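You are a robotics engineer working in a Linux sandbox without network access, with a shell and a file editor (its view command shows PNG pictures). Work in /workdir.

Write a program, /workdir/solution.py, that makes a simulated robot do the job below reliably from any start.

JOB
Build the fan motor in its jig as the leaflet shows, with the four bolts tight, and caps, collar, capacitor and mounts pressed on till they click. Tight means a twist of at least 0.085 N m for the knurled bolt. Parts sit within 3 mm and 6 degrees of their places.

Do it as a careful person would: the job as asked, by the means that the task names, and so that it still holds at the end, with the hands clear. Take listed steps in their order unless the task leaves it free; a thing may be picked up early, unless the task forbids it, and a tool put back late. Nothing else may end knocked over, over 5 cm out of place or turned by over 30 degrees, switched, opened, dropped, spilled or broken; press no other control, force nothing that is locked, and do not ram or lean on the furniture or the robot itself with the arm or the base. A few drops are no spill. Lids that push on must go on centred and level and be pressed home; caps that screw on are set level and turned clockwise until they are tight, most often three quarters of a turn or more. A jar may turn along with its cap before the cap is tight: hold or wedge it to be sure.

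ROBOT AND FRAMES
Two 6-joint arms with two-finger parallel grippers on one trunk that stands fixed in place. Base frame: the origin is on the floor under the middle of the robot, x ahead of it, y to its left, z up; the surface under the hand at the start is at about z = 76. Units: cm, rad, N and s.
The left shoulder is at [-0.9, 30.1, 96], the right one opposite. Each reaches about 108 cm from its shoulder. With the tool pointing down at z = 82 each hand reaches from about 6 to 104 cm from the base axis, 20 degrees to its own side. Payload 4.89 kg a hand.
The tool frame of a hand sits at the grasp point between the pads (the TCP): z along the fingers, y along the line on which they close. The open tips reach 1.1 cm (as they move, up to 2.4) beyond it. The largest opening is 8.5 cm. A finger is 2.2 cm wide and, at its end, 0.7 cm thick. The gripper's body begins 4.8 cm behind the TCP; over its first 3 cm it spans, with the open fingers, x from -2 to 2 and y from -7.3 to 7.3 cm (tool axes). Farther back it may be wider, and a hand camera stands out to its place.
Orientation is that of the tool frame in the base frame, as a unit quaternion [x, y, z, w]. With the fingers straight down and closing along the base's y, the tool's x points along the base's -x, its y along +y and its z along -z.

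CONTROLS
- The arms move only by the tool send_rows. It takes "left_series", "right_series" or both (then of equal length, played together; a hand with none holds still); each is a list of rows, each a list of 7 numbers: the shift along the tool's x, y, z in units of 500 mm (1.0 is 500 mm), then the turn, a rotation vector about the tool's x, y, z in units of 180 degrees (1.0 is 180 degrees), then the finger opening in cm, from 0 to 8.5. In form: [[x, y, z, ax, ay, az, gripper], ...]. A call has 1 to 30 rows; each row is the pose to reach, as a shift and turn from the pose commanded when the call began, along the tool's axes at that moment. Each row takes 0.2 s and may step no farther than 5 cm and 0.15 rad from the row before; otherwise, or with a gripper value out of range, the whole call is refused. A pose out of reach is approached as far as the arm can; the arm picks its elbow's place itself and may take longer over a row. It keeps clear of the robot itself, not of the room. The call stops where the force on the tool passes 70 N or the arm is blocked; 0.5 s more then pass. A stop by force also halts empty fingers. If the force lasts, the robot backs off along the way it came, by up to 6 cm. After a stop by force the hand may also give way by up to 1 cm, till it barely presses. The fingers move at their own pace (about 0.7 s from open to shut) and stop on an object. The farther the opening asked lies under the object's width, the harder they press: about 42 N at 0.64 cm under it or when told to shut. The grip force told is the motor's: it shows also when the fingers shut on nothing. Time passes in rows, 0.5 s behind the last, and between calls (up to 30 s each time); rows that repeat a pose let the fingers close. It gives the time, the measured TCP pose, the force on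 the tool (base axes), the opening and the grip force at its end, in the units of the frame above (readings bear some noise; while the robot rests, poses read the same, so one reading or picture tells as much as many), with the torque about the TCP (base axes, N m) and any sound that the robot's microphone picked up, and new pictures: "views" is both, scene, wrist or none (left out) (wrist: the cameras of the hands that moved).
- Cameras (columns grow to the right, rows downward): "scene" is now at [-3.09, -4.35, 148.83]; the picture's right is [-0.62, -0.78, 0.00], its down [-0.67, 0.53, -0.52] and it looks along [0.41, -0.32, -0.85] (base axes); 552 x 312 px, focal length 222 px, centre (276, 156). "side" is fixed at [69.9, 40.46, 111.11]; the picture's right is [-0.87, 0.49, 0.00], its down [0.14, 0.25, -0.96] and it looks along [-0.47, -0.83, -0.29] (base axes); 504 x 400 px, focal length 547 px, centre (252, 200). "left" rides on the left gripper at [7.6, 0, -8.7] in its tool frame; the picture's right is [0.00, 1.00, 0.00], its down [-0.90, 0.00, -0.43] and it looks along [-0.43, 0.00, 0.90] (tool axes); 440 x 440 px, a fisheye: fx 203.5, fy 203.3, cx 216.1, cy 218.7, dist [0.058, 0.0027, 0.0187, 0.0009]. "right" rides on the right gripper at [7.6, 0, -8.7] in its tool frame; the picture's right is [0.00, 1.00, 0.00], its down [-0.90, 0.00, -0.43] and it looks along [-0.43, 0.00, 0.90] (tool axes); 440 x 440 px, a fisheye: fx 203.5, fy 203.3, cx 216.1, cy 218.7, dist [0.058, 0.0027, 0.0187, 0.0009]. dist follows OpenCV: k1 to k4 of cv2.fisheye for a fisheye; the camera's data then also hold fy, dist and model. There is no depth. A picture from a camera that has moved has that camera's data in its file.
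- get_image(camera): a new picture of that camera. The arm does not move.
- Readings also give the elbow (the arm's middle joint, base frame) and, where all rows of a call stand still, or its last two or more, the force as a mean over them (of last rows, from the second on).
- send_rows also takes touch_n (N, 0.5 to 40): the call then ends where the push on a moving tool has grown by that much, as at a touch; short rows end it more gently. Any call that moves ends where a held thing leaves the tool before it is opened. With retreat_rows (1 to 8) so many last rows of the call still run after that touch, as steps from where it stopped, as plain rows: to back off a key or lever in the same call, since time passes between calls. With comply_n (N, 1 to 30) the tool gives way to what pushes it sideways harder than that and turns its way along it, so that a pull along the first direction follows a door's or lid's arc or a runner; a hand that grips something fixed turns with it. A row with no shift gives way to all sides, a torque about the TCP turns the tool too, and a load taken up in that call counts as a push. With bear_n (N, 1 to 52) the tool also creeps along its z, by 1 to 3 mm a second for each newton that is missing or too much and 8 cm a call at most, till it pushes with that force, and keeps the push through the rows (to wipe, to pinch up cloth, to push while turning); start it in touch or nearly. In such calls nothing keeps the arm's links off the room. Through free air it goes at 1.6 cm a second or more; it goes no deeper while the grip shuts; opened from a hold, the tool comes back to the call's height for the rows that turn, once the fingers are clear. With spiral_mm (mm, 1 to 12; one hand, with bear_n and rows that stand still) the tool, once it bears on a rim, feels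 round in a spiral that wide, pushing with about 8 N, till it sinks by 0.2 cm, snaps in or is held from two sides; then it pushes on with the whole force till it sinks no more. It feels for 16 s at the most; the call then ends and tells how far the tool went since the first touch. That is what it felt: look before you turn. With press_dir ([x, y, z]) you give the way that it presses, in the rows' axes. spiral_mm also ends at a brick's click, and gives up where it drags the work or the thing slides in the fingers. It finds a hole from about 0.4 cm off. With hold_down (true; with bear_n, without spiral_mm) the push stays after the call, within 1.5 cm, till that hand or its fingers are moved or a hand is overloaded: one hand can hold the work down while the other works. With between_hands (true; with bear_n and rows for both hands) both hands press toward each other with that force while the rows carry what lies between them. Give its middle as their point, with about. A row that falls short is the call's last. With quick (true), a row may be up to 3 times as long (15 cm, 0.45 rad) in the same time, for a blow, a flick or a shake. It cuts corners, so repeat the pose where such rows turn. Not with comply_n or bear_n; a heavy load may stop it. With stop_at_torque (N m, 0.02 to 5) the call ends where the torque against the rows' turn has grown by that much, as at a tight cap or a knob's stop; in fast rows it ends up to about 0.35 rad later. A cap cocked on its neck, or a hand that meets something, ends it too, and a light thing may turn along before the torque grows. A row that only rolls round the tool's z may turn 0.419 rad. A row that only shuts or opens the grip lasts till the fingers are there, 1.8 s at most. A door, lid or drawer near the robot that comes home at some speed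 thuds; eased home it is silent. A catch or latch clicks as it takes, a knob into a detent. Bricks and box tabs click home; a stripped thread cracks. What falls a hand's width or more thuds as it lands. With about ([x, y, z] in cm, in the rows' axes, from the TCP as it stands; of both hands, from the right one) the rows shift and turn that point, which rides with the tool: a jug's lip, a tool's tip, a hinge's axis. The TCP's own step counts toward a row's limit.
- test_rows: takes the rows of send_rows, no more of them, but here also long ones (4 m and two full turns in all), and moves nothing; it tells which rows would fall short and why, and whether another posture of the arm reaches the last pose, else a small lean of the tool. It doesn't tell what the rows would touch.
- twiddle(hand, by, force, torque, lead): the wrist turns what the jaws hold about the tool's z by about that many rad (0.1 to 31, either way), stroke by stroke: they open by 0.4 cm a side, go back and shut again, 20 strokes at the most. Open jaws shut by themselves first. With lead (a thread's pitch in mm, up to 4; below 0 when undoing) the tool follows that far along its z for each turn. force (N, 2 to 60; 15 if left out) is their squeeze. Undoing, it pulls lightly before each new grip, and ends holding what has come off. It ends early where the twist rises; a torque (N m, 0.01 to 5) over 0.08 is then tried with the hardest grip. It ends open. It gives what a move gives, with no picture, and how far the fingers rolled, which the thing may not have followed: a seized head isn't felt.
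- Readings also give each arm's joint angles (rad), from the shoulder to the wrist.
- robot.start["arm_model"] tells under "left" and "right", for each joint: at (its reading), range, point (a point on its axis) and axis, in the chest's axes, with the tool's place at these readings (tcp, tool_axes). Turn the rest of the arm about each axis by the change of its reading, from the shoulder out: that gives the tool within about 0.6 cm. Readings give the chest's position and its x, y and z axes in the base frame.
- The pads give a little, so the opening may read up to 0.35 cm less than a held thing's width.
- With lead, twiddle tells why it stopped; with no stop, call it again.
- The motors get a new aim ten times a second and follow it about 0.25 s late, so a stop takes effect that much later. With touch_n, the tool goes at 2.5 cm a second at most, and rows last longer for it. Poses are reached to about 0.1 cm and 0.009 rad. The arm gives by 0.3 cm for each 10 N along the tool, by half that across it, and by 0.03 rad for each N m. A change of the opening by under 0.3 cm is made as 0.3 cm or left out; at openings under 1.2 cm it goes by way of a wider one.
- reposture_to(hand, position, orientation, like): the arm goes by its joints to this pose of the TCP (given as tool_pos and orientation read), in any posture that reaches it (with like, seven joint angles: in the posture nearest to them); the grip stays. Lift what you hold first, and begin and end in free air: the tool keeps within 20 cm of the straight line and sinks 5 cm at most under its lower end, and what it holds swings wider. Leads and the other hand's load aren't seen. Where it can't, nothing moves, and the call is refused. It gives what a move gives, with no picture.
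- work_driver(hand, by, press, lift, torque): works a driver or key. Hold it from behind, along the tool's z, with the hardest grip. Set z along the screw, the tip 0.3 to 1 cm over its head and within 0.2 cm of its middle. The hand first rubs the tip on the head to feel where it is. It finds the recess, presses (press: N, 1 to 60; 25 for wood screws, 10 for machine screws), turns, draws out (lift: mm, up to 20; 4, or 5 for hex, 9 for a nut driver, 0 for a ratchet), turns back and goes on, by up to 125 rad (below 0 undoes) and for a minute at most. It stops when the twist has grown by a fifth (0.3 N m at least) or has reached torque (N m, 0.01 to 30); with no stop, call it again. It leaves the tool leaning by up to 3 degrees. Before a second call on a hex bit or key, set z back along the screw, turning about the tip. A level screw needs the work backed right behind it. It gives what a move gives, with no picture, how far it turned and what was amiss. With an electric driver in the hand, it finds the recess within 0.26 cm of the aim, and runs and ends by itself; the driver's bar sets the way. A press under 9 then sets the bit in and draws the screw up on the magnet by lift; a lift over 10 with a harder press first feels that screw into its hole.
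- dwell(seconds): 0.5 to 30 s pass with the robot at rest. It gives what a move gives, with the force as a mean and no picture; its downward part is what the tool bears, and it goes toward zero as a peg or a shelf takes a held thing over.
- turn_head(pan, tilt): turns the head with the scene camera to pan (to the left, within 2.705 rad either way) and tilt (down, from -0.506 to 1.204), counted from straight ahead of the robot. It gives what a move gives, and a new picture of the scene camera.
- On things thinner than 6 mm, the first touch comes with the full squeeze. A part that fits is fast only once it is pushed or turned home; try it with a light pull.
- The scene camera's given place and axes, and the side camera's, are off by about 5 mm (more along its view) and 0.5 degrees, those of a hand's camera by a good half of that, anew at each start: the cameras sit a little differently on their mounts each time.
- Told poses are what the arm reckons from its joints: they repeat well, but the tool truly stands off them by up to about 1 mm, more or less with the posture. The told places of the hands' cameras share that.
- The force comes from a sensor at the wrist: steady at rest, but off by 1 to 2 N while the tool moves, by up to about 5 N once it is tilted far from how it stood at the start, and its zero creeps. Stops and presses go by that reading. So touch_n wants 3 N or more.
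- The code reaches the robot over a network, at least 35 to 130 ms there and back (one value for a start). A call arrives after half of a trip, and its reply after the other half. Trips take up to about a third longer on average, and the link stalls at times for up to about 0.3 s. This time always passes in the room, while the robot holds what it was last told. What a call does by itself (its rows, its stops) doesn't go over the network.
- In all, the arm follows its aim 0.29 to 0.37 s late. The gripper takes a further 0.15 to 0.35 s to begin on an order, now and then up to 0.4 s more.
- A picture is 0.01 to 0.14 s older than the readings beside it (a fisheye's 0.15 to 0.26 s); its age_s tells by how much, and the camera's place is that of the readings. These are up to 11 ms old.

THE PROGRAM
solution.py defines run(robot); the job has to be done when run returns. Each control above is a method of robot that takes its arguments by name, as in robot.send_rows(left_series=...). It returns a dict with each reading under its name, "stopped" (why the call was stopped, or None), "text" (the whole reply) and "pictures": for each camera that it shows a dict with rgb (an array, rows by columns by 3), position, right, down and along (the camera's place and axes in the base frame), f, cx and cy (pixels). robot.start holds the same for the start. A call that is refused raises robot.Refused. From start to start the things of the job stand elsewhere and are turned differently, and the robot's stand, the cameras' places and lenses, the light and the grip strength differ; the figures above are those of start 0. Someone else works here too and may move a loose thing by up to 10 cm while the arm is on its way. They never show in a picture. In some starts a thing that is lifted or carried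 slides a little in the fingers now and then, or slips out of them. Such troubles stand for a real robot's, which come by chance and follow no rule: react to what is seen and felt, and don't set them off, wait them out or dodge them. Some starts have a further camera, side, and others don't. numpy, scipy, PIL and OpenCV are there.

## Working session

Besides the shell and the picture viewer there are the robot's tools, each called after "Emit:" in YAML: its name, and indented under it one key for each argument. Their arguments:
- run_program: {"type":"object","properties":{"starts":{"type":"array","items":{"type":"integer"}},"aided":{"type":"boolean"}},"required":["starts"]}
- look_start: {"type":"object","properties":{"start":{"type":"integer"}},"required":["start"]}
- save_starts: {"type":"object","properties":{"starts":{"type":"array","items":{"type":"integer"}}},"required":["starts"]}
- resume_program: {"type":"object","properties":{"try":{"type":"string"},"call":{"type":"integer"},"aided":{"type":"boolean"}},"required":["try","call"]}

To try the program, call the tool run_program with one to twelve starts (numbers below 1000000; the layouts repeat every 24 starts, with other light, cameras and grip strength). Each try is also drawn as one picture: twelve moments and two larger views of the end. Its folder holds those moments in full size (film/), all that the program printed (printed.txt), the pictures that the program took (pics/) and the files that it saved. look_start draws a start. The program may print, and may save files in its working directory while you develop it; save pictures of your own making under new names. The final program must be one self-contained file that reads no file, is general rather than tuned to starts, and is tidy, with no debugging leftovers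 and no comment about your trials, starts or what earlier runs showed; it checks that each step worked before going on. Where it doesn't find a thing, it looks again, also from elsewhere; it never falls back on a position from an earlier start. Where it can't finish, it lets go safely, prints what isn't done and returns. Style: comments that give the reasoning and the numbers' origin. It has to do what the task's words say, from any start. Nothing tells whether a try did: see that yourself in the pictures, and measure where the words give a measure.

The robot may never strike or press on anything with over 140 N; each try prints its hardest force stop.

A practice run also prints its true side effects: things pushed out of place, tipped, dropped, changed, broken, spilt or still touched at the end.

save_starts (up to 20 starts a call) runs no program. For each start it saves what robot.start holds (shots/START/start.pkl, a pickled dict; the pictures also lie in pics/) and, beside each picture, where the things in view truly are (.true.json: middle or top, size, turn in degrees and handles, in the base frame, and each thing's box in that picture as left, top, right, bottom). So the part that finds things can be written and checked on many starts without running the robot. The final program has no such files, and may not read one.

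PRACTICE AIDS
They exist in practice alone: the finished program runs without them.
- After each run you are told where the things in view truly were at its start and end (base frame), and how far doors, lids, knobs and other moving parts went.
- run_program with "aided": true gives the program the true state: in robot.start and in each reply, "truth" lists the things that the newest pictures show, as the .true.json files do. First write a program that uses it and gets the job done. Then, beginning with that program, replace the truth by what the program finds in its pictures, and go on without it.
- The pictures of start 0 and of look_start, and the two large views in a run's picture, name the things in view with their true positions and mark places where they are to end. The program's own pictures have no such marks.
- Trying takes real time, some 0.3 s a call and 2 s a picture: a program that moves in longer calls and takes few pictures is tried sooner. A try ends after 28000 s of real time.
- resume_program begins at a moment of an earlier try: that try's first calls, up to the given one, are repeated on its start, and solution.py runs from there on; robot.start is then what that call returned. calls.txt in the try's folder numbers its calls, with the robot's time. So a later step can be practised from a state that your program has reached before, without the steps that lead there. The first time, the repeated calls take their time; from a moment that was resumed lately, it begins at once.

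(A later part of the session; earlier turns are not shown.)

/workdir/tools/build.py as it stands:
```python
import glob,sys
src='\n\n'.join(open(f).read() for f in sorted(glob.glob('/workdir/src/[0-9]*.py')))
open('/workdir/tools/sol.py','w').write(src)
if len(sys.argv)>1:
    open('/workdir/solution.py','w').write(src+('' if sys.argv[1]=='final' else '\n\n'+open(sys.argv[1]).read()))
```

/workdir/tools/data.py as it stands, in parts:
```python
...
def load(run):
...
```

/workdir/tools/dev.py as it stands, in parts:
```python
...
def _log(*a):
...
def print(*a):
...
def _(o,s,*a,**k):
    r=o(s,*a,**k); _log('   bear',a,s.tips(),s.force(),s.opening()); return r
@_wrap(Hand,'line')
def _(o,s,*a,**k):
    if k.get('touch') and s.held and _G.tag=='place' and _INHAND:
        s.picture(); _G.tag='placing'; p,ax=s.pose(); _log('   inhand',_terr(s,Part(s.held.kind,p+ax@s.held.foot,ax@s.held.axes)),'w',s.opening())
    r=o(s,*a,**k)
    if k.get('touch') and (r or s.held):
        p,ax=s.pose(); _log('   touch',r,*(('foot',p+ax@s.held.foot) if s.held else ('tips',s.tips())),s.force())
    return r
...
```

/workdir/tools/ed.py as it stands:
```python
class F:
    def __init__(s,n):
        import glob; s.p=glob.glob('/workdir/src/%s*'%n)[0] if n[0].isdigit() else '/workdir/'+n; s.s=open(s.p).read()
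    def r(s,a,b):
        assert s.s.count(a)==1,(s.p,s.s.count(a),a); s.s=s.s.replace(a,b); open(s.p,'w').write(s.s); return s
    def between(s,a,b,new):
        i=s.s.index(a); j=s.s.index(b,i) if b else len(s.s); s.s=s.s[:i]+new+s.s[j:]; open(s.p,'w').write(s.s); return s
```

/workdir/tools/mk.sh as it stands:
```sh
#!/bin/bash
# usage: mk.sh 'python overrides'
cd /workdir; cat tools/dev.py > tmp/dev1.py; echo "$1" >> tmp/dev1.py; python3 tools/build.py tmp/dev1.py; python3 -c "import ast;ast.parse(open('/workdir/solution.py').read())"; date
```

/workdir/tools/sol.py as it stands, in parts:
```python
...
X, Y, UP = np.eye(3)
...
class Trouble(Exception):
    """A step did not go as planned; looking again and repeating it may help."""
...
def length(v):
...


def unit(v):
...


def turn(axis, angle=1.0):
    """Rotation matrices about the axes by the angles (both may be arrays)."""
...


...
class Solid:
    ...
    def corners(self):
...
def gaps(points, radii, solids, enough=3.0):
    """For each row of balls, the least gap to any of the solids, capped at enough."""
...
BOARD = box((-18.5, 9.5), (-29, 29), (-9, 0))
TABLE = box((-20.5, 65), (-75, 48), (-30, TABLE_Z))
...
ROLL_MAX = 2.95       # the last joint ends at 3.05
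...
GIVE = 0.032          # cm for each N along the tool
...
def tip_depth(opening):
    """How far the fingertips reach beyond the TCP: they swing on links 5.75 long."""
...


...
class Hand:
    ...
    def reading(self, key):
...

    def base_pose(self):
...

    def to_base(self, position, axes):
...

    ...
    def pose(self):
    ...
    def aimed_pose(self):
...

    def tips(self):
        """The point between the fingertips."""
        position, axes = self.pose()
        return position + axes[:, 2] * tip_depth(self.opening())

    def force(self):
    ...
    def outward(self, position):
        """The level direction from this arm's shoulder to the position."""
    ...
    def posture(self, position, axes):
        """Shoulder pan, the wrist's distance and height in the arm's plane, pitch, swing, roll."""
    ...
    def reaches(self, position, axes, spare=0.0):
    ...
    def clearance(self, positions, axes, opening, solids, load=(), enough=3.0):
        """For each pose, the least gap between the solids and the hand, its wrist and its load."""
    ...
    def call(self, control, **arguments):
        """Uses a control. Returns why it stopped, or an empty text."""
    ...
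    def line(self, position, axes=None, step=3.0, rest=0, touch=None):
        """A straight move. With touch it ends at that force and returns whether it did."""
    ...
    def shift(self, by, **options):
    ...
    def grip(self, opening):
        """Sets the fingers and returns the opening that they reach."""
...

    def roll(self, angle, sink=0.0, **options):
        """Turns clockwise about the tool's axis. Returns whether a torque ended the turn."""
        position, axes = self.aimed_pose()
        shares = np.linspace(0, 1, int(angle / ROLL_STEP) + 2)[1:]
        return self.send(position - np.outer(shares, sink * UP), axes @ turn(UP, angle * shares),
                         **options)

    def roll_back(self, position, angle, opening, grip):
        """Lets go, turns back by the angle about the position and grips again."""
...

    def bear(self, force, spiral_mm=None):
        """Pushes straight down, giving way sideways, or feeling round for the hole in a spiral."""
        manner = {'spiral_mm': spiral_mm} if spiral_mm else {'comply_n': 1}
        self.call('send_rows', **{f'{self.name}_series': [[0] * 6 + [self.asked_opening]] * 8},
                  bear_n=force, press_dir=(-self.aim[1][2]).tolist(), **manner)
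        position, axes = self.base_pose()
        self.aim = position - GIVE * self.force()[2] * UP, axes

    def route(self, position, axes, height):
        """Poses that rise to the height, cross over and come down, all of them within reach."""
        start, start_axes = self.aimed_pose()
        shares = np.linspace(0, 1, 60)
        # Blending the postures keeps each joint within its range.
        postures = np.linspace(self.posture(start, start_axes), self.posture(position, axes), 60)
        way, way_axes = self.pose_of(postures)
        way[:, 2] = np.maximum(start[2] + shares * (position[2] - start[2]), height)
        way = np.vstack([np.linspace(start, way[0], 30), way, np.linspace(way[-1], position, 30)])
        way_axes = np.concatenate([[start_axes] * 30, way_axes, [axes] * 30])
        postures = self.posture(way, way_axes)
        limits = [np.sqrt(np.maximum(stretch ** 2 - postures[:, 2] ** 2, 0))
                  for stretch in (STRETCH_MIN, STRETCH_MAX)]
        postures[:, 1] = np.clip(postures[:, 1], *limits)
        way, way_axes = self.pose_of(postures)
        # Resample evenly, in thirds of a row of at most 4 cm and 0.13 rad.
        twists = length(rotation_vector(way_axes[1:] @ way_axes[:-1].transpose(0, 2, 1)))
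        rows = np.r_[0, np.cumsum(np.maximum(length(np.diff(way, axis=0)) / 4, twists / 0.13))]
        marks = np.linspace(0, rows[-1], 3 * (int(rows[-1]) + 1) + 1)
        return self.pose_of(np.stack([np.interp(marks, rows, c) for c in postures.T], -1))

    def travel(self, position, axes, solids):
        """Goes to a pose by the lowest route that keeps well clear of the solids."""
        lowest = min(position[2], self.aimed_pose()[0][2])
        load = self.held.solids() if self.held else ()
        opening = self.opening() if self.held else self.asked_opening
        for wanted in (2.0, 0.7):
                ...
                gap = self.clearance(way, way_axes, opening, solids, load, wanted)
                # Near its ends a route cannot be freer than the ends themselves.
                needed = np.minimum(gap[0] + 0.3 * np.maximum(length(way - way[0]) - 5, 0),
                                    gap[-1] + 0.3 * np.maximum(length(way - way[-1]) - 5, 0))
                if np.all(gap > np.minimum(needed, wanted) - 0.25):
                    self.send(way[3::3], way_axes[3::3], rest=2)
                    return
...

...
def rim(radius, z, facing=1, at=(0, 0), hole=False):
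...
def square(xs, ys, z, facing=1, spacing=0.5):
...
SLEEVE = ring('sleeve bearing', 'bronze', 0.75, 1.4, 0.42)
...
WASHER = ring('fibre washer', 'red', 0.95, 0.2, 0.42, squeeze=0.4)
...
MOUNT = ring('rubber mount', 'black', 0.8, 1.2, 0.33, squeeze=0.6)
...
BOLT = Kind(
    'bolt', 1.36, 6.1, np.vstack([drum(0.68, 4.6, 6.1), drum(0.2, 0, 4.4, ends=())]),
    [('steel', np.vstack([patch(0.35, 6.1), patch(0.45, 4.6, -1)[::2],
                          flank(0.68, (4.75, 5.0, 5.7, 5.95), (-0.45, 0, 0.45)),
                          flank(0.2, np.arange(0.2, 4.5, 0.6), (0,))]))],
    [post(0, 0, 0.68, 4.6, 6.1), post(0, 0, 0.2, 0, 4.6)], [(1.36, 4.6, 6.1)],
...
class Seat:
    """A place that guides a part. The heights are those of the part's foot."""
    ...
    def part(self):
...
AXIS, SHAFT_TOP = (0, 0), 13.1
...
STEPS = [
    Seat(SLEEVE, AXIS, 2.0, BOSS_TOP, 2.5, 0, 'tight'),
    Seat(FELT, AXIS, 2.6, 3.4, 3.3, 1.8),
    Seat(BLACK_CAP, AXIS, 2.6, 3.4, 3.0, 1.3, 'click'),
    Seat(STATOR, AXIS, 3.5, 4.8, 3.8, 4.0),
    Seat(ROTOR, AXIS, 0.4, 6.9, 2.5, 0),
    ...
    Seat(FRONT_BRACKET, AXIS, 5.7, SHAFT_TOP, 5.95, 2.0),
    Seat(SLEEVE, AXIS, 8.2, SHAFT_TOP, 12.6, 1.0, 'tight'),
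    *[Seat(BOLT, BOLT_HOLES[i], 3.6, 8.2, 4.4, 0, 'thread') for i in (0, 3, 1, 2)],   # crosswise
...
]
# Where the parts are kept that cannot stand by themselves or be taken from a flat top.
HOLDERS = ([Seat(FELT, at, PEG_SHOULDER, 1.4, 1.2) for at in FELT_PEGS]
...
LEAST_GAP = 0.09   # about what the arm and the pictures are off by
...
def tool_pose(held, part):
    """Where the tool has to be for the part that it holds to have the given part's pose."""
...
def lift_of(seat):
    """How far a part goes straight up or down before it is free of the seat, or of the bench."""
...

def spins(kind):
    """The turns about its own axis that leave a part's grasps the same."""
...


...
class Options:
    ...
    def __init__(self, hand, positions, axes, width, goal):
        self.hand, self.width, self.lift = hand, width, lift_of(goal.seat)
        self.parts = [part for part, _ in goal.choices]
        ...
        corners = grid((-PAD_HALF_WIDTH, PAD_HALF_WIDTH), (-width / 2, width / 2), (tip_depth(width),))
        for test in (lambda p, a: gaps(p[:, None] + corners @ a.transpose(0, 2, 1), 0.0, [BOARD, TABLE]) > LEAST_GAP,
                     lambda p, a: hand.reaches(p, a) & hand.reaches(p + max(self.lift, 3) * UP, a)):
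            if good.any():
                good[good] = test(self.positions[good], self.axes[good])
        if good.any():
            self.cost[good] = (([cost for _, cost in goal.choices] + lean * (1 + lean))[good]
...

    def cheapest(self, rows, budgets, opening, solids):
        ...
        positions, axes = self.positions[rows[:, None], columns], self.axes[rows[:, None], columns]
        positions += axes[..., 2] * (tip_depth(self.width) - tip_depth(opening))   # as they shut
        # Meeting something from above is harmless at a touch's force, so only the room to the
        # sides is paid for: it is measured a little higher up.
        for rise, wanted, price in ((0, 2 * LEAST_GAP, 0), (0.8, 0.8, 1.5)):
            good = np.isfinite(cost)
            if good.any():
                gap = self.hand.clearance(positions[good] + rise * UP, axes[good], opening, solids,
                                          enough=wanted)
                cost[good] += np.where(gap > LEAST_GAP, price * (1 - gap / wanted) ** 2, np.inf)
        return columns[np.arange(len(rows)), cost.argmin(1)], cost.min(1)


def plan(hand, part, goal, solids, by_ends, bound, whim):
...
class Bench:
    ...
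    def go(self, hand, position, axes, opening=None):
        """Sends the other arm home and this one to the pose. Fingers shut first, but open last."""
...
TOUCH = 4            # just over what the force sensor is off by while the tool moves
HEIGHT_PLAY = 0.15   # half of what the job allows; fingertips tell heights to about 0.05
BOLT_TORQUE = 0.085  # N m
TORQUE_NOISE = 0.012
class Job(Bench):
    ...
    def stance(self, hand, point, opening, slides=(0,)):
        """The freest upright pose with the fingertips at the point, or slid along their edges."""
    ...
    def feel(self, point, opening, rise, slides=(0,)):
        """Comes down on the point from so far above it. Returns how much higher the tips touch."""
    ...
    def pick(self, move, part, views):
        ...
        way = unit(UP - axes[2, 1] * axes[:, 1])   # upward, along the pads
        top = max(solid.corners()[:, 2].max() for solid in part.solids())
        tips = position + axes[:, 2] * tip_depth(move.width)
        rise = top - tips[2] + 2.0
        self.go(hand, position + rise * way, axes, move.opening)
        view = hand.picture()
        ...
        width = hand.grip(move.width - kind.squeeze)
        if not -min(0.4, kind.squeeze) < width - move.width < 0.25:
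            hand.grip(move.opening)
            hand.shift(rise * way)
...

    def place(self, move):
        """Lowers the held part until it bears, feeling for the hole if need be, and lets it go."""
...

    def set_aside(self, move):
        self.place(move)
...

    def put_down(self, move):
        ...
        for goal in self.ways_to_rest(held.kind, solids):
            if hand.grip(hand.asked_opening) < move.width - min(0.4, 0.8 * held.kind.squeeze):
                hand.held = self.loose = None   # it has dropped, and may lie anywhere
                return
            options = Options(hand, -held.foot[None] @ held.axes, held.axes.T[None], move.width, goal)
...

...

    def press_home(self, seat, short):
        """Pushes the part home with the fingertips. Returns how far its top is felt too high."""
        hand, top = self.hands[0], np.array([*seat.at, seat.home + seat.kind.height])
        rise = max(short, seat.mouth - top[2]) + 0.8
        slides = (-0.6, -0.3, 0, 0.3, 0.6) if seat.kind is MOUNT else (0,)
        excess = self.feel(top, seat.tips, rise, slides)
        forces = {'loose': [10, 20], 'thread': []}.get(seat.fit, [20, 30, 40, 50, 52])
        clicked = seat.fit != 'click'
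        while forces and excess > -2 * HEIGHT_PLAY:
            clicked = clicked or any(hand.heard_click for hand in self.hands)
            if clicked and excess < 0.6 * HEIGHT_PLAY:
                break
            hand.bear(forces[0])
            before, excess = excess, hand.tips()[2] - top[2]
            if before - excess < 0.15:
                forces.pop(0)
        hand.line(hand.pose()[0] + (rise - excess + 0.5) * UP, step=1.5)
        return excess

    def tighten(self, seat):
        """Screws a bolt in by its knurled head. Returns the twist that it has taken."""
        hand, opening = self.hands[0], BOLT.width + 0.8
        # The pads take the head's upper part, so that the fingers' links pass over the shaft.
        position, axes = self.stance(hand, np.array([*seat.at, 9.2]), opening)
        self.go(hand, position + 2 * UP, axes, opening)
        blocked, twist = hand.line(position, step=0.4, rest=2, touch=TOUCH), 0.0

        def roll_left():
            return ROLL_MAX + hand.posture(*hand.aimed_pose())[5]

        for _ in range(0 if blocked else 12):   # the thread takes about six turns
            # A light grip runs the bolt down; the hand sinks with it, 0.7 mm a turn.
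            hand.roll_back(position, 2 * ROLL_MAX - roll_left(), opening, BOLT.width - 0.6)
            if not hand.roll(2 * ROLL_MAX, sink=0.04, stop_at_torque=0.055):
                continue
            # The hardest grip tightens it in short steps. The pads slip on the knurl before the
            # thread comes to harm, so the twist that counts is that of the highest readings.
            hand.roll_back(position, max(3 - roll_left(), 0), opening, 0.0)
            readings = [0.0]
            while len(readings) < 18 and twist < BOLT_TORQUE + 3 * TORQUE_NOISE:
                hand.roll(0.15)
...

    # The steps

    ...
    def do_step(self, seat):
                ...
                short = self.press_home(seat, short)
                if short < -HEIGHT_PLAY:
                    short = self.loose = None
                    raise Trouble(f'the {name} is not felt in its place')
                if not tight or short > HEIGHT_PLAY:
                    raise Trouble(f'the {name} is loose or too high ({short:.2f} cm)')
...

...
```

```bash
cd /workdir && cat > tools/inh.py <<'E'
import sys,glob,re,numpy as np
n=0
for d in sorted(glob.glob('/workdir/runs/'+sys.argv[1]+'*')):
    E=[];name=''
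    for l in open(d+'/log.txt'):
        m=re.search(r' exam ([a-z ]+) \[',l)
        if m: name=m[1]
        if ' pick ' in l: h=l.split()[3]; L=l.split()[5]
        m=re.search(r'inhand TRUE\[(.*?)\] T(\d+)',l)
        if m: E.append((h,np.array(m[1].split(),float),int(m[2]),name,l.split()[0],L))
    n+=len(E); o=[]
    for h,e,T,name,c,L in E:
        med=np.median([x[1] for x in E if x[0]==h],0)
        if np.linalg.norm(e-med)>0.17 or (2<T<178 and L[1:].split('/')[0]==L.split('/')[1]): o.append('%s@%s %s %s T%d'%(name[:9],c,L,(e-med).round(2).tolist(),T))
    print(d.split('start')[1],' | '.join(o))
print(n)
E
python3 tools/inh.py 029; grep -h "left the tool" runs/029_start{99,114,119}/log.txt | grep PRINT | cut -c1-90; tools/L 029_start99 80 101 200 | grep -v STOCK
```

```text
101 
102 black cap@117 L21/3 [0.02, -0.03, 0.28] T17 | bolt@373 L3/3 [0.04, 0.0, 0.19] T0
105 
107 
108 stator@134 L19/3 [0.0, 0.04, 0.2] T1
109 sleeve be@69 L0/0 [-0.05, -0.19, -0.26] T1 | black cap@130 L0/0 [0.05, -0.03, -0.28] T1 | fibre was@293 L20/0 [-19.91, 4.54, -65.9] T82
113 
114 black cap@101 L0/0 [0.0, 0.0, 0.21] T0 | sleeve be@220 L0/0 [0.02, 0.03, -0.2] T0
116 black cap@108 L28/10 [0.08, 0.04, 0.2] T2 | front bra@246 L40/38 [0.02, -0.26, -0.26] T0 | front bra@262 L0/0 [0.22, -0.02, -0.42] T1
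119 bolt@439 L0/0 [0.04, -0.02, -0.02] T90
98 front bra@222 L19/30 [-0.03, 0.06, -0.21] T2
99 front bra@312 L0/0 [0.04, 0.02, -0.65] T1 | sleeve be@356 L0/0 [-0.0, 0.02, -0.23] T0 | bolt@386 L0/0 [0.08, 0.04, -0.18] T0 | bolt@486 L0/0 [0.07, -0.2, 0.01] T0 | bolt@567 L8/8 [-0.01, 0.02, 0.04] T90
169
99 236 PRINT Not set aside there: stopped in row 5 (right hand): the held thing left the t
529 1268 PRINT Trying again: stopped in row 8 (right hand): the held thing left the tool; 
538 1274 PRINT Trying again: stopped in row 11 (right hand): the held thing left the tool;
403 960 PRINT Trying again: stopped in row 20 (right hand): the held thing left the tool; 
441 1056 PRINT Trying again: stopped in row 6 (right hand): the held thing left the tool; 
83 199    touch True tips [0.02 0.02 3.14] [-0.85  0.14  3.  ]
84 200 STEP 2 black cap real 511 cpu 69
90 212  exam black cap [-12.74  30.38  -0.12] T18 s1.19 TRUE[0.02 0.07 0.07] T24
90 212  pick right c1.2 L7/23 op1.0 held [0.8  0.   0.29] to [ -6.36 -16.     0.  ] T0
97 232    w 3.28 35.4 miss [ 0.02  0.   -0.04]
99 236     send_rows {} stopped in row 5 (right hand): the held thing left the tool; the commanded pose is now the measured one
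99 236 PRINT Not set aside there: stopped in row 5 (right hand): the held thing left the tool; the commanded pose is now the measured one.
100 237 PRINT Trying again: no free route.
```

```bash
cd /workdir && c() { sed 's/^\([0-9]*\) [0-9]* */\1 /; s/  */ /g; s/approached as far as the arm can//'; }; tools/L 029_start102 515 560 200 | grep -v STOCK | c | head -12; tools/L 029_start107 140 160 330 | c; tools/L 029_start119 180 200 330 | c; tools/L 029_start99 100 790 260 | grep "hardest" | c | head -2;  tools/L 029_start114 525 552 150 | c;  tools/L 029_start119 395 470 130 | c | grep -v "inhand\|STOCK"
```

```text
515 send_rows {'bear_n': 20, 'comply_n': 1} heard: snap
515 bear (20,) [ 0.07 -0.04 10.76] [-0.71 0.54 16.54] 1.2
516 STEP 16 capacitor real 3716 cpu 130
523 exam capacitor [-6.79 1.14 1.2 ] T90 s1.06 
523 pick right c4.7 L53/38 op1.0 held [2.34 0. 2.75] to [-14.8 -9. 0. ] T0
527 touch True tips [-7. -0.34 2.56] [-0.64 0.64 3.2 ]
528 PRINT Trying again: the fingers met something on their way to the capacitor.
535 exam capacitor [-6.8 1.14 1.2 ] T90 s1.04 
535 pick right c4.7 L53/38 op1.0 held [2.34 0. 2.75] to [-14.8 -9. 0. ] T0
539 touch True tips [-7.03 -0.34 2.55] [-0.57 0.71 3.3 ]
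540 PRINT Trying again: the fingers met something on their way to the capacitor.
547 exam capacitor [-6.8 1.12 1.2 ] T90 s1.01 
143 touch True tips [-0. -0.01 6.9 ] [0.21 0.92 0.8 ]
144 STEP 4 rotor real 628 cpu 45
149 exam rotor [10.64 2.76 5.15] T0 s0.99 TRUE[0.04 0.03 0.08] T0
149 pick right c0.3 L3/3 op1.0 held [-0.22 0. 6.71] to [0. 0. 0.4] T0
152 send_rows {} right hand out of reach, : row 1 (row 1: joint 3 at its end (1 is at the shoulder); short by 0.8 cm and 0.0 rad)
152 PRINT Trying again: out of reach.
157 exam rotor [10.62 2.81 5.15] T0 s1.03 TRUE[ 0.06 -0.02 0.08] T0
157 pick right c0.3 L6/6 op1.0 held [0.75 0. 6.83] to [0. 0. 0.4] T0
160 send_rows {} right hand out of reach, : row 1 (row 1: joint 3 at its end (1 is at the shoulder); short by 0.8 cm and 0.0 rad)
160 PRINT Trying again: out of reach.
183 exam rotor [19.58 18.58 0.37] T92 s0.78 TRUE[-0.03 0.18 0.14] T90
183 pick left c3.3 L24/68 op1.0 held [-4.32 0. 0.86] to [ 1.6 25. 0.1] T0
189 w 3.33 34.6 miss [-0. 0. -0.03]
191 inhand TRUE[-0.18 -0.05 0.07] T2 w 3.33
192 touch True foot [ 1.65 25.04 3.12] [ 1.28 1.69 -1.6 ]
193 bear (10, 0) [ 2.5 25.06 5.47] [ 0.96 1.33 -1.2 ] 3.33
195 touch True foot [ 1.61 25.02 0.23] [1.49 1.06 1.5 ]
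198 send_rows {} left hand out of reach, : row 6 (row 6: the arm would meet the robot's body; short by 0.9 cm and 0.0 rad)
198 PRINT Trying again: out of reach.
721 send_rows {'bear_n': 30, 'comply_n': 1} heard: snap stops so far: 1, the hardest at 70 N stopped in row 4 (right hand): the force on the tool passed its limit at 70 N (the readings are from after the stop); the commanded pose is now the measured o
745 send_rows {'bear_n': 30, 'comply_n': 1} heard: snap stops so far: 1, the hardest at 70 N
525 STEP 18 rubber mount real 3966 cpu 122
529 exam rubber mount [-17.67 -27.33 0.6 ] T0 s1.29 
529 pick right c0.3 L0/0 op1.0 held [-0.85 0. 0.1 ] to [0. 5.35 2.1 ] T0
536 w 1.43 21.5 miss [0.01 0. 0. ]
537 send_rows {} heard: thud stopped in row 11 (right hand): the held thing left the tool; the commanded pose is now the measured one
538 PRINT Trying again: stopped in row 11 (right hand): the held thing left the tool; the commanded pose is now the measured one.
401 w 1.32 34.3 miss [-0. 0. -0.01]
402 send_rows {} heard: thud stopped in row 20 (right hand): the held thing left the tool; the commanded pose is now the m
403 PRINT Trying again: stopped in row 20 (right hand): the held thing left the tool; the commanded pose is now the measured o
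420 exam bolt [ -8.21 -25.51 3.15] T0 s1.26 TRUE[-0.02 0.09 -0.04] T0
424 exam rubber mount [-17.55 -29.84 -0.6 ] T0 s1.22 
431 exam bolt [ 3.66 -8.6 0.68] T90 s1.07 TRUE[0.02 0.11 0.03] T90
431 pick right c0.3 L0/0 op1.0 held [-4.98 0. -0.45] to [ -2.63 -19.63 0.68] T90
437 w 1.32 40.0 miss [0.02 0. 0.01]
440 send_rows {'touch_n': 4} stopped in row 6 (right hand): the held thing left the tool; the commanded pose is now the m
441 PRINT Trying again: stopped in row 6 (right hand): the held thing left the tool; the commanded pose is now the measured o
460 exam rubber mount [-17.56 -29.8 -0.6 ] T0 s1.22 
466 exam bolt [ -0.74 -17.33 0.68] T90 s1.08 TRUE[-0.01 0.13 0.03] T90
466 pick right c4.3 L30/60 op1.0 held [-4.31 0. 2.49] to [-2.45 2.45 3.6 ] T0
468 PRINT Trying again: the bolt has moved.
```

```bash
cd /workdir && c() { sed 's/^\([0-9]*\) [0-9]* */\1 /; s/  */ /g; s/approached as far as the arm can//'; }; tools/L 029_start99 712 722 110 | c; tools/L 029_start102 547 575 200 | grep pick | c; for st in 2 14 15 16 17; do echo STEP $st; python3 tools/sum.py '029' $st | sed 's/ .* \([LR][0-9]*\/[0-9]* w\)/ \1/' | cut -c1-130 | head -$([ $st = 2 ] && echo 12 || echo 5); done; for st in 9 10 11 12; do python3 tools/sum.py '029_start[19][019]' $st | grep -v "T0.000" | sed 's/ .* \([LR][0-9]*\/[0-9]*\) w[^ ]*/ \1/' | tr '\n' ';'; echo; done
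```

```text
712 touch True foot [ 5.85 -0.01 2.91] [1.06 0.08 2.3 ]
713 bear (10, 0) [ 5.9 -0.02 4.55] [ 0.03 -0.2 8.08] 2.38
715 touch True foot [ 5.85 -0.03 2.59] [-0.07 0.07 -1.5 ]
719 touch True tips [ 5.73 -0.01 6.96] [1.55 0.43 2.5 ]
720 bear (20,) [5.65 0. 6.82] [-1.64 0.41 16.6 ] 0.0
721 send_rows {'bear_n': 30, 'comply_n': 1} heard: snap stops so far: 1, the hardest at 70 N stopped 
721 bear (30,) [ 5.6 -0.02 6.38] [-1.41 0.68 23.62] 0.0
722 STEP 17 rubber mount real 4946 cpu 216
547 pick right c5.2 L33/60 op1.0 held [-2.38 0. 1.38] to [-10.8 -14. 0. ] T0
563 pick right c0.2 L0/0 op1.0 held [0.3 0. 2.15] to [5.8 0. 2. ] T0
STEP 2
101 L0/0 w3.24/32 f3.01 B10s0:3.04 f2.78 t3.76 snap B20:3.64
102 R0/0 w3.19/33 f2.72 t3.76 B20:3.71 snap B30:3.62
105 L0/0 w3.24/38 f3.13 B10s0:2.92 f2.71 t3.79 snap B20:3.67
107 R0/0 w3.25/31 f2.73 t3.76 snap B20:3.61
108 L0/0 w3.21/28 f2.76 t3.78 snap B20:3.65
109 L0/0 w3.19/35 f3.26 B10s0:3.18 f2.93 t3.76 B20:3.72 snap B30:3.64
113 L0/0 w3.24/42 f2.72 t3.81 B20:3.76 snap B30:3.64
114 R0/0 w3.25/35 f2.90 t3.82 B20:3.78 snap B30:3.65
116 L0/0 w3.24/36 f2.75 t3.77 B20:3.73 snap B30:3.62
119 R0/0 w3.23/38 f2.73 t3.77 B20:3.73 snap B30:3.65
98 L0/0 w3.24/33 f2.72 t3.79 B20:3.75 snap B30:3.62
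99 R0/0 w3.24/35 f3.05 B10s0:2.96 f2.77 t3.76 B20:3.71 snap B30:3.62
STEP 14
102 R0/0 w3.24/34 f8.95 t9.96 snap B20:9.84
107 R0/0 w3.25/31 f8.92 t9.96 snap B20:9.82
114 R0/0 w3.25/36 f8.97 t9.99 snap B20:9.85
119 R0/0 w3.23/38 f8.94 t9.94 B20:9.91 snap B30:9.83
99 R0/0 w3.24/34 f8.93 t9.96 snap B20:9.82
STEP 15
102 R0/0 w1.97/38 f12.81 B10s0:10.13 f10.02 t10.88 snap B20:10.76
107 R0/0 w1.93/38 f12.83 B10s0:10.61 f10.01 t10.89 snap B20:10.77
114 R0/0 w1.96/42 f12.79 B10s0:10.15 f9.98 t10.92 B20:10.88 snap B30:10.80
119 R0/0 w1.91/43 f12.78 B10s0:10.14 f9.99 t10.88 B20:10.85 snap B30:10.74
99 R0/0 w1.99/32 f12.79 B10s0:11.27 f10.00 t10.89 B20:10.86 snap B30:10.74
STEP 16
102 R0/0 w2.35/32 f2.86 t7.13 snap B20:6.36
107 R0/0 w2.42/32 f2.82 t7.20 B20:6.84 B20:6.83 snap B30:6.34
114 R0/0 w2.35/42 f2.87 t7.23 B20:6.90 B20:6.89 snap B30:6.40
119 R0/0 w2.41/37 f2.84 t7.22 B20:6.78 B20:6.76 snap B30:6.35
99 R0/0 w2.38/35 f2.91 B10s0:4.55 f2.59 t6.96 B20:6.82 snap B30:6.38
STEP 17
102 R0/0 w1.44/21 f2.13 t3.40 snap B20:3.28
107 R0/0 w1.44/21 f2.11 t3.43 B20:3.40 snap B30:3.30
114 R0/0 w1.43/22 f2.04 t3.44 B20:3.41 snap B30:3.30
119 R0/0 w1.39/26 f2.81 B10s0:2.17 f2.12 t3.39 snap B20:3.28
99 R0/0 w1.44/17 f2.86 B10s0:2.26 f2.13 t3.42 B20:3.39 snap B30:3.28
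102 R0/0 w1.32/31 f4.05 T0.145 t9.68;107 R10/10 w1.33/32 f4.07 T0.140 t9.69;114 R0/0 w1.32/36 f4.01 T0.150 t9.72;116 R15/15 f4.04 ! ! ! ! !;119 R0/0 w1.32/33 f4.01 T0.130 t9.66;99 R0/0 w1.33/32 f4.20 T0.160 t9.68;
102 R0/0 w1.32/31 f8.17 B10s0:12.98 f8.16 B10s3:8.75 f3.93 T0.135 t9.67;107 R3/3 w1.36/32 f4.01 T0.145 t9.66;114 R0/0 w1.32/34 f4.00 T0.155 t9.71;119 R0/0 w1.32/34 f4.02 T0.145 t9.69;99 R0/0 w1.36/35 f4.04 T0.130 t9.69;
102 R3/3 w1.32/31 f3.89 T0.125 t9.66;107 R23/23 w1.36/31 f4.08 T0.150 t9.70;114 R0/0 w1.32/34 f4.01 T0.140 t9.73;119 R38/53 f4.08 T0.210 t9.66;99 R0/0 w1.33/34 f4.01 T0.140 t9.67;
102 R0/0 w1.32/30 f4.00 T0.135 t9.66;107 R0/0 w1.33/31 f4.02 T0.140 t9.70;114 R0/0 w1.32/34 f4.01 T0.155 t9.72;119 R0/0 w1.35/34 f3.98 T0.125 t9.68;99 L30/60 f4.13 T0.135 t9.67;
```

```bash
cd /workdir && for st in 1 13 18; do python3 tools/sum.py '029' $st | grep -o "w[0-9./]*" | tr '\n' ' '; echo; done; cat > tmp/e.py <<'E'
from ed import F
F('20').r('''    def tips(self):
''','''    def grips(self, width):
        """Whether the fingers press on something that wide. The pads give by up to 0.35."""
        return -0.4 < self.opening() - width < 0.25 and self.reading('gripper_force') > 3

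    def tips(self):
''').r('''    def roll(self, angle, sink=0.0, **options):
''','''    def roll_left(self):
        """How far the last joint can still turn clockwise."""
        return ROLL_MAX + self.mirror[1] * self.posture(*self.aimed_pose())[5]

    def roll(self, angle, sink=0.0, **options):
''').between('    def bear(','    def route(','''    def bear(self, force, **manner):
        """Pushes straight down for a while, and stays under that load."""
        self.call('send_rows', **{f'{self.name}_series': [[0] * 6 + [self.asked_opening]] * 8},
                  bear_n=force, press_dir=(-self.aim[1][2]).tolist(), **manner)
        position, axes = self.base_pose()
        self.aim = position - GIVE * self.force()[2] * UP, axes

    def relax(self):
        """Takes the load off the tool where it stands."""
        self.line(self.pose()[0])

''').r('''                # Near its ends a route cannot be freer than the ends themselves.
                needed = np.minimum(gap[0] + 0.3 * np.maximum(length(way - way[0]) - 5, 0),
                                    gap[-1] + 0.3 * np.maximum(length(way - way[-1]) - 5, 0))
                if np.all(gap > np.minimum(needed, wanted) - 0.25):
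''','''                # Right over its ends a route cannot be freer than the ends themselves.
                needed = [gap[end] + np.maximum(
                    0.3 * np.maximum(length(way - way[end]) - 5, 0),
                    np.minimum(length((way - way[end])[:, :2]), 0.8 - gap[end])) for end in (0, -1)]
                if np.all(gap > np.minimum(np.min(needed, 0), wanted) - 0.25):
''')
F('55').r("Seat(SLEEVE, AXIS, 8.2, SHAFT_TOP, 12.6, 1.0, 'tight')","Seat(SLEEVE, AXIS, 8.2, SHAFT_TOP, 12.9, 1.1, 'tight')").r('''# Where the parts are kept''','''FLUSH = replace(STEPS[8], home=SHAFT_TOP - SLEEVE.height, tips=0)   # half way, for that sleeve
# Where the parts are kept''')
F('60').r('''        for test in (lambda p, a: gaps(p[:, None] + corners @ a.transpose(0, 2, 1), 0.0, [BOARD, TABLE]) > LEAST_GAP,
                     lambda p, a: hand.reaches(p, a) & hand.reaches(p + max(self.lift, 3) * UP, a)):
            if good.any():
                good[good] = test(self.positions[good], self.axes[good])
''','''
        def is_over_bench(positions, axes):
            pads = positions[:, None] + corners @ axes.transpose(0, 2, 1)
            return gaps(pads, 0.0, [BOARD, TABLE]) > LEAST_GAP

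        def can_leave(positions, axes):
            rise = np.maximum(rise_over(self.parts[0], positions, axes, width), lift_of(goal.seat))
            return hand.reaches(positions + np.outer(rise, UP), axes)

        for test in (is_over_bench, hand.reaches, can_leave):
            if good.any():
                good[good] = test(self.positions[good], self.axes[good])
''').r("self.hand, self.width, self.lift = hand, width, lift_of(goal.seat)","self.hand, self.width = hand, width").r('''def spins(kind):''','''def rise_over(part, position, axes, opening):
    """How far the tool has to go up for its fingertips to be well over the part."""
    top = max(solid.corners()[:, 2].max() for solid in part.solids())
    return top + 2.0 - position[..., 2] - axes[..., 2, 2] * tip_depth(opening)


def spins(kind):''').between("        positions += axes[..., 2] * (tip_depth(self.width)","        return columns[np.arange",'''        # Meeting something from above is harmless at a touch's force, so only the room to the
        # sides is paid for: it is measured a little higher up.
        for width, rise, wanted, price in ((opening, 0, 2 * LEAST_GAP, 0), (opening, 0.8, 0.8, 1.5),
                                           (self.width, 0, 2 * LEAST_GAP, 0)):
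            good = np.isfinite(cost)
            if good.any():
                ahead = axes[good, :, 2] * (tip_depth(self.width) - tip_depth(width))   # as they shut
                gap = self.hand.clearance(positions[good] + ahead + rise * UP, axes[good], width,
                                          solids, enough=wanted)
                cost[good] += np.where(gap > LEAST_GAP, price * (1 - gap / wanted) ** 2, np.inf)
''')
F('80').r('''        top = max(solid.corners()[:, 2].max() for solid in part.solids())
        tips = position + axes[:, 2] * tip_depth(move.width)
        rise = top - tips[2] + 2.0
''','''        rise = rise_over(part, position, axes, move.width)
''').r("        if not -min(0.4, kind.squeeze) < width - move.width < 0.25:\n","        if not hand.grips(move.width):\n").between('    def place(','    def set_aside(','''    def lower(self, hand, position, seat):
        """Lowers the held part until it bears, and feels for the hole if that is on a rim.

        Returns how far the tool has stayed over the position."""
        kind, axes, lift = hand.held.kind, hand.aimed_pose()[1], lift_of(seat)
        step = 0.12 if kind is WASHER else 0.25
        aim = position - (0.2 if seat else 0.05) * UP
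        for attempt in range(5):
            hand.line(aim, step=step, touch=TOUCH)
            off = hand.pose()[0] - position
            short, astray = off[2], length(off[:2]) > 0.6
            if short < (seat.caught - seat.home if seat else 0.9) and not astray:
                return short
            if not seat or astray or short > lift - 0.4 or attempt == 4:
                break
            if kind is WASHER:
                # It tilts in the fingers under a steady load, so it is only dabbed on: first
                # along the pads, the way that it may have slid, then across them.
                aim = position - 0.2 * UP + 0.2 * axes @ (X, -X, Y, -Y)[attempt]
                hand.line(aim + (short + 0.6) * UP, step=0.3)
            else:
                hand.bear(10, **({'spiral_mm': 2 + attempt} if attempt else {'comply_n': 1}))
                hand.relax()
                aim[:2] = hand.pose()[0][:2]
        hand.line(hand.pose()[0] + max(lift - short, 1) * UP, step=1.0)
        raise Trouble(f'the {kind.name} does not go down to its place')

    def place(self, move):
        """Carries the held part to its goal and lets it go. Returns how much too high that was."""
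        hand, seat, kind = move.hand, move.seat, move.end.kind
        position, axes = tool_pose(hand.held, move.end)
        self.go(hand, position + lift_of(seat) * UP, axes)
        if not hand.grips(move.width):
            raise Trouble(f'the {kind.name} has slipped')
        short = self.lower(hand, position, seat)
        if seat and seat.fit == 'tight' and short > 1:   # onto the shaft, as far as the grip holds
            hand.bear(20, comply_n=1)
            hand.relax()
        hand.held = None
        hand.grip(move.opening)
        top = max(move.end.foot[2] + short + kind.height, seat.mouth if seat else kind.width)
        hand.shift((top + 1.5 - hand.tips()[2]) * UP, step=1.5)
        return short

''').r("""            if hand.grip(hand.asked_opening) < move.width - min(0.4, 0.8 * held.kind.squeeze):
""","""            hand.grip(hand.asked_opening)
            if hand.opening() < 0.15 or not hand.grips(hand.opening()):
""").between('    def press_home(','    # The steps','''    def press_home(self, seat, short):
        """Pushes the part home with the fingertips. Returns how far its top is felt too high."""
        hand, top = self.hands[0], np.array([*seat.at, seat.home + seat.kind.height])
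        if seat.fit == 'tight' and seat.tips and seat.home + short > FLUSH.home:
            # Parted fingertips curl in under the load and catch on the shaft's end, so shut ones
            # push the sleeve until it is flush with that.
            short = self.press_home(FLUSH, SLEEVE.height) + FLUSH.home - seat.home
        rise = max(short, seat.mouth - top[2]) + 0.8
        slides = (-0.6, -0.3, 0, 0.3, 0.6) if seat.kind is MOUNT else (0,)
        excess = self.feel(top, seat.tips, rise, slides)
        if excess > 1.5 and seat.fit != 'thread':   # a long way down the shaft: in one even stroke
            hand.shift(-excess * UP, step=0.2, touch=20 if seat.fit == 'loose' else 40)
            excess = hand.tips()[2] - top[2]
        forces = {'loose': [10, 20], 'thread': []}.get(seat.fit, [20, 30, 40, 50, 52])
        fast = seat.fit not in ('click', 'tight')
        while forces and excess > -2 * HEIGHT_PLAY:
            # A sleeve may stick askew, and the rotor with it; a firm push sets it square.
            fast |= forces[0] > 40 if seat.fit == 'tight' else any(h.heard_click for h in self.hands)
            if fast and excess < 0.6 * HEIGHT_PLAY:
                break
            hand.bear(forces[0])
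            before, excess = excess, hand.tips()[2] - top[2]
            if before - excess < 0.15:
                forces.pop(0)
        if hand.force()[2] > TOUCH:
            hand.relax()
        if hand.opening() > seat.tips + 0.15:   # wedged apart, they would pull the part out
            hand.grip(hand.opening() + 0.6)
        hand.shift((rise - excess + 0.5) * UP, step=1.5)
        return excess

    def screw_in(self, hand, position, opening):
        """Turns the head between the fingers, stroke by stroke. Returns the twist that it takes."""
        twist = 0.0
        for _ in range(12):   # the thread takes about six turns
            # A light grip runs the bolt down; the hand sinks with it, 0.7 mm a turn.
            hand.roll_back(position, 2 * ROLL_MAX - hand.roll_left(), opening, BOLT.width - 0.6)
            if not hand.roll(2 * ROLL_MAX, sink=0.04, stop_at_torque=0.055):
                continue
            # The hardest grip tightens it in short steps. The pads slip on the knurl before the
            # thread comes to harm, so the twist that counts is that of the highest readings.
            hand.roll_back(position, max(3 - hand.roll_left(), 0), opening, 0.0)
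            readings = [0.0]
            while len(readings) < 18 and twist < BOLT_TORQUE + 3 * TORQUE_NOISE:
                hand.roll(0.15)
                readings.append(hand.reading('ft_torque')[2])
                twist = np.mean(sorted(readings)[-2:])
                if len(readings) > 3 and twist < 0.04:
                    break
            if twist > BOLT_TORQUE + TORQUE_NOISE:
                break
        return twist

    def tighten(self, seat):
        """Screws a bolt in by its knurled head. Returns the twist that it has taken."""
        hand, opening = self.hands[0], BOLT.width + 0.8
        # The pads take the head's upper part, so that the fingers' links pass over the shaft.
        position, axes = self.stance(hand, np.array([*seat.at, 9.2]), opening)
        self.go(hand, position + 2 * UP, axes, opening)
        try:
            blocked = hand.line(position, step=0.4, rest=2, touch=TOUCH)
            return 0.0 if blocked else self.screw_in(hand, position, opening)
        finally:   # by a bolt that is still held, the hand would lift the motor out of the jig
            hand.grip(opening)
            hand.shift(2.5 * UP)

''').r('''                if short < -HEIGHT_PLAY:
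                    short = self.loose = None
                    raise Trouble(f'the {name} is not felt in its place')
''','''                play = min(HEIGHT_PLAY, seat.kind.height / 2)
                if short < -play or (short > play and seat.fit == 'loose' and self.failures):
                    short = self.loose = None
                    raise Trouble(f'the {name} is not felt in its place')
''').r("if not tight or short > HEIGHT_PLAY:","if not tight or short > play:")
F('tools/dev.py').r("_log('   bear',a,","_log('   bear',a+tuple(k.values()),").r("('tips',s.tips())),s.force())","('tips',s.tips())),s.force(),s.opening())").r("if k.get('touch') and (r or s.held):","if k.get('touch') and (r or s.held or k['touch']>5):")
E
./py tmp/e.py; grep STEP runs/029_start108/log.txt | tail -2;  grep STEP runs/029_start109/log.txt | head -2
```

```text
w2.29/3 w2.21/5 w2.23/3 w2.24/4 w2.27/4 w2.21/5 w2.28/5 w2.27/7 w2.28/4 w2.28/6 w2.32/4 w2.22/3 
w2.21/6 w2.24/4 w2.24/4 w2.28/5 w2.22/4 
w1.44/20 w1.44/20 w1.43/22 w1.43/21 w1.39/25 w1.44/19 w1.44/19 
234 512 STEP 8 sleeve bearing real 1040 cpu 61
279 622 STEP 9 bolt real 1760 cpu 67
54 151 STEP 0 sleeve bearing real 300 cpu 36
82 218 STEP 1 felt ring real 493 cpu 42
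```

```bash
cd /workdir && cat > tmp/e.py <<'E'
from ed import F
F('20').r("self.reading('gripper_force') > 3","self.reading('gripper_force') > 1")
E
./py tmp/e.py; tools/mk.sh "_RESUME=('029_start109',54,2)"
```

```text
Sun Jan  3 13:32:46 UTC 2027
```

Emit:
resume_program:
  try: "029_start109"
  call: 54
  aided: true

```text
start 109: the program ran to its end; ended at 236 s after 47 calls; force stops 0; side effects: none; picture: runs/030_start109/film.png
truly, at the start (base frame, cm): sleeve bearing middle [61.6, 26.1, 77.9], turned 139.0 degrees; felt ring middle [64.7, 14.5, 78.3], turned -45.0 degrees; stator middle [59.7, 36.1, 78.3], turned 7.0 degrees; rotor middle [67.9, 30.5, 83.5], turned 132.0 degrees; nylon spacer middle [52.3, 13.2, 77.7], turned 88.0 degrees; fibre washer middle [67.2, 7.1, 78.1], turned -45.0 degrees; front bracket middle [71.4, 22.9, 78.7], turned 12.0 degrees; sleeve bearing middle [61.9, 1.4, 76.7], turned 116.0 degrees; felt ring middle [60.5, 18.7, 78.3], turned -45.0 degrees; black bearing cap middle [45.3, 20.6, 77.1], turned 70.0 degrees; knurled bolt middle [91.7, -12.2, 80.3], turned -45.0 degrees; knurled bolt middle [94.9, -9.0, 80.3], turned -45.0 degrees; knurled bolt middle [98.1, -5.8, 80.3], turned -45.0 degrees; knurled bolt middle [101.3, -2.7, 80.3], turned -45.0 degrees; brass bearing cap middle [72.1, 12.9, 77.7], turned -45.0 degrees; shaft collar middle [68.4, 1.4, 77.6], turned 98.0 degrees
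truly, at the end (base frame, cm): sleeve bearing middle [61.6, 26.1, 77.9], turned 139.0 degrees; felt ring middle [79.6, 11.6, 80.1], turned -38.0 degrees; stator middle [59.7, 36.1, 78.3], turned 7.0 degrees; rotor middle [67.9, 30.5, 83.5], turned 132.0 degrees; nylon spacer middle [52.3, 13.2, 77.7], turned 88.0 degrees; fibre washer middle [67.2, 7.1, 78.1], turned -45.0 degrees; front bracket middle [71.4, 22.9, 78.7], turned 12.0 degrees; sleeve bearing middle [79.6, 11.6, 79.9], turned 176.0 degrees; felt ring middle [60.5, 18.7, 78.3], turned -45.0 degrees; black bearing cap middle [45.3, 20.6, 77.1], turned 70.0 degrees; knurled bolt middle [91.8, -12.2, 80.3], turned -45.0 degrees; knurled bolt middle [94.9, -9.0, 80.3], turned -45.0 degrees; knurled bolt middle [98.1, -5.8, 80.3], turned -45.0 degrees; knurled bolt middle [101.3, -2.7, 80.3], turned -45.0 degrees; brass bearing cap middle [72.1, 12.9, 77.7], turned -45.0 degrees; shaft collar middle [68.5, 1.4, 77.6], turned 98.0 degrees
```

```bash
cd /workdir && cat > tools/C <<'E'
#!/bin/bash
/workdir/tools/L "$@" | sed 's/^\([0-9]*\) [0-9]* */\1 /; s/  */ /g; s/approached as far as the arm can//; s/; the commanded.*//'
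E
chmod +x tools/C; tools/C 030_start109 0 90 150; ./py tools/tilts.py 030
```

```text
55 STEP 0 sleeve bearing real 124 cpu 1
61 exam sleeve bearing [-19.62 5.25 -0.5 ] T0 s1.13 TRUE[ 0. -0.03 0.08] T0
61 pick left c0.8 L0/0 op1.0 held [0.6 0. 0.75] to [0. 0. 2.] T0
68 w 1.49 40.7 miss [-0.02 0. -0.01]
70 inhand TRUE[ 0.03 -0.09 -0.16] T0 w 1.49
71 touch True foot [0.03 0.01 2.63] [-0.21 0.78 1.6 ] 1.49
72 bear (10, 1) [-0.29 -0.57 3.24] [0.09 0.81 7.73] 1.49
74 touch True foot [-0. -0.03 2.48] [-0.35 0.07 1.2 ] 1.49
78 touch True tips [-0.01 0.02 3.64] [-0.28 -0.42 1.5 ] 0.0
79 bear (20,) [0.05 0.02 3.4 ] [-1.86 4.07 16.56] 0.0
80 bear (20,) [0.05 0.02 3.38] [-2.2 4.98 19.77] 0.0
81 bear (30,) [0.03 0.03 3.36] [-3.45 7.12 28.7 ] 0.0
82 bear (40,) [0.04 0.01 3.35] [-4.8 10. 38.76] 0.0
84 STEP 1 felt ring real 272 cpu 6
86 exam felt ring [-8.44 12.51 1.1 ] T0 s1.31 TRUE[ 0.08 -0.03 0.08] T0
86 pick left c0.1 L0/0 op1.0 held [0. 0. 0.1] to [0. 0. 2.6] T0
109
```

```bash
cd /workdir && cat > tmp/e.py <<'E'
from ed import F
F('20').r("GIVE = 0.032          # cm for each N along the tool\n","").between('    def bear(','    def relax(','''    def give(self):
        """Where the tool yields to for each N that pushes it up: a third as far outward as up."""
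        return 0.032 * UP + 0.009 * self.outward(self.pose()[0])

    def bear(self, force, way=-UP, spiral_mm=None):
        """Pushes down and stays so. It gives way sideways, or feels for the hole in a spiral."""
        manner = {'spiral_mm': spiral_mm} if spiral_mm else {'comply_n': 1}
        self.call('send_rows', **{f'{self.name}_series': [[0] * 6 + [self.asked_opening]] * 8},
                  bear_n=force, press_dir=(unit(way) @ self.aimed_pose()[1]).tolist(), **manner)
        position, axes = self.pose()
        self.aim = self.to_base(position - self.force()[2] * self.give(), axes)

''')
F('80').r("hand.bear(10, **({'spiral_mm': 2 + attempt} if attempt else {'comply_n': 1}))","hand.bear(10, spiral_mm=(0, 3, 4, 4)[attempt])").r("hand.bear(20, comply_n=1)","hand.bear(20, -hand.give())").r("hand.bear(forces[0])","hand.bear(forces[0], -hand.give())").r('''            hand.shift(-excess * UP, step=0.2, touch=20 if seat.fit == 'loose' else 40)
''','''            drag = 25 if seat.fit == 'tight' else 3
            if not hand.shift(-drag * hand.give(), step=0.2, touch=drag + 15):
                hand.shift(-excess * UP, step=0.2, touch=20)
''').r('''        cost = 10 * lean + 5 * np.abs(axes[:, 2, 0]) + np.abs(slide)
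''','''        # The tool yields outward under a load, which does least harm along the fingers' edges.
        cost = (10 * lean + 5 * np.abs(axes[:, 2, 0]) + np.abs(slide)
                + 0.4 * np.abs(axes[..., 1] @ hand.outward(point)))
''')
F('tools/dev.py').r("_log('   bear',a+tuple(k.values()),","_log('   bear',a[:1]+tuple(k.values()),")
E
./py tmp/e.py; tools/mk.sh "_RESUME=('029_start108',234,10)"
```

```text
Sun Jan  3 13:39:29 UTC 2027
```

Emit:
resume_program:
  try: "029_start108"
  call: 234
  aided: true

```text
start 108: the program ran to its end; ended at 795 s after 111 calls; force stops 0; side effects: none; picture: runs/031_start108/film.png
truly, at the start (base frame, cm): sleeve bearing middle [69.2, 12.6, 77.9], turned -140.0 degrees; felt ring middle [61.2, 11.0, 78.3], turned -45.0 degrees; stator middle [60.1, 35.0, 78.5], turned 145.0 degrees; rotor middle [68.4, 28.5, 83.5], turned -164.0 degrees; nylon spacer middle [62.4, 14.9, 77.7], turned -20.0 degrees; fibre washer middle [63.6, 3.6, 78.1], turned -45.0 degrees; front bracket middle [88.4, 0.0, 78.7], turned -45.0 degrees; sleeve bearing middle [60.3, 22.9, 77.9], turned -11.0 degrees; felt ring middle [56.9, 15.2, 78.3], turned -45.0 degrees; black bearing cap middle [52.7, 25.4, 77.7], turned 155.0 degrees; knurled bolt middle [88.2, -15.7, 80.3], turned -45.0 degrees; knurled bolt middle [91.4, -12.5, 80.3], turned -45.0 degrees; knurled bolt middle [94.6, -9.3, 80.3], turned -45.0 degrees; knurled bolt middle [97.8, -6.1, 80.3], turned -45.0 degrees; brass bearing cap middle [77.9, -6.3, 77.7], turned 0.0 degrees; shaft collar middle [66.6, 16.9, 77.6], turned -42.0 degrees
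truly, at the end (base frame, cm): sleeve bearing middle [76.0, 8.2, 79.9], turned -95.0 degrees; felt ring middle [76.0, 8.2, 80.1], turned -15.0 degrees; stator middle [75.9, 8.2, 82.4], turned -135.0 degrees; rotor middle [75.9, 8.2, 84.0], turned -180.0 degrees; nylon spacer middle [76.0, 8.2, 84.2], turned -21.0 degrees; fibre washer middle [75.9, 8.2, 84.8], turned -61.0 degrees; front bracket middle [76.0, 8.2, 84.4], turned -135.0 degrees; sleeve bearing middle [75.9, 8.2, 86.2], turned -32.0 degrees; felt ring middle [56.9, 15.2, 78.3], turned -45.0 degrees; black bearing cap middle [76.0, 8.2, 80.3], turned 125.0 degrees; knurled bolt middle [88.2, -15.7, 80.3], turned -45.0 degrees; knurled bolt middle [91.4, -12.5, 80.3], turned -45.0 degrees; knurled bolt middle [94.5, -9.3, 80.3], turned -45.0 degrees; knurled bolt middle [97.7, -6.1, 80.3], turned -45.0 degrees; brass bearing cap middle [77.9, -6.3, 77.7], turned 0.0 degrees; shaft collar middle [66.6, 16.9, 77.6], turned -42.0 degrees
276 Trying again: the sleeve bearing is not felt in its place.
311 Trying again: the sleeve bearing is not to be seen.
345 Trying again: the sleeve bearing is not to be seen.
```

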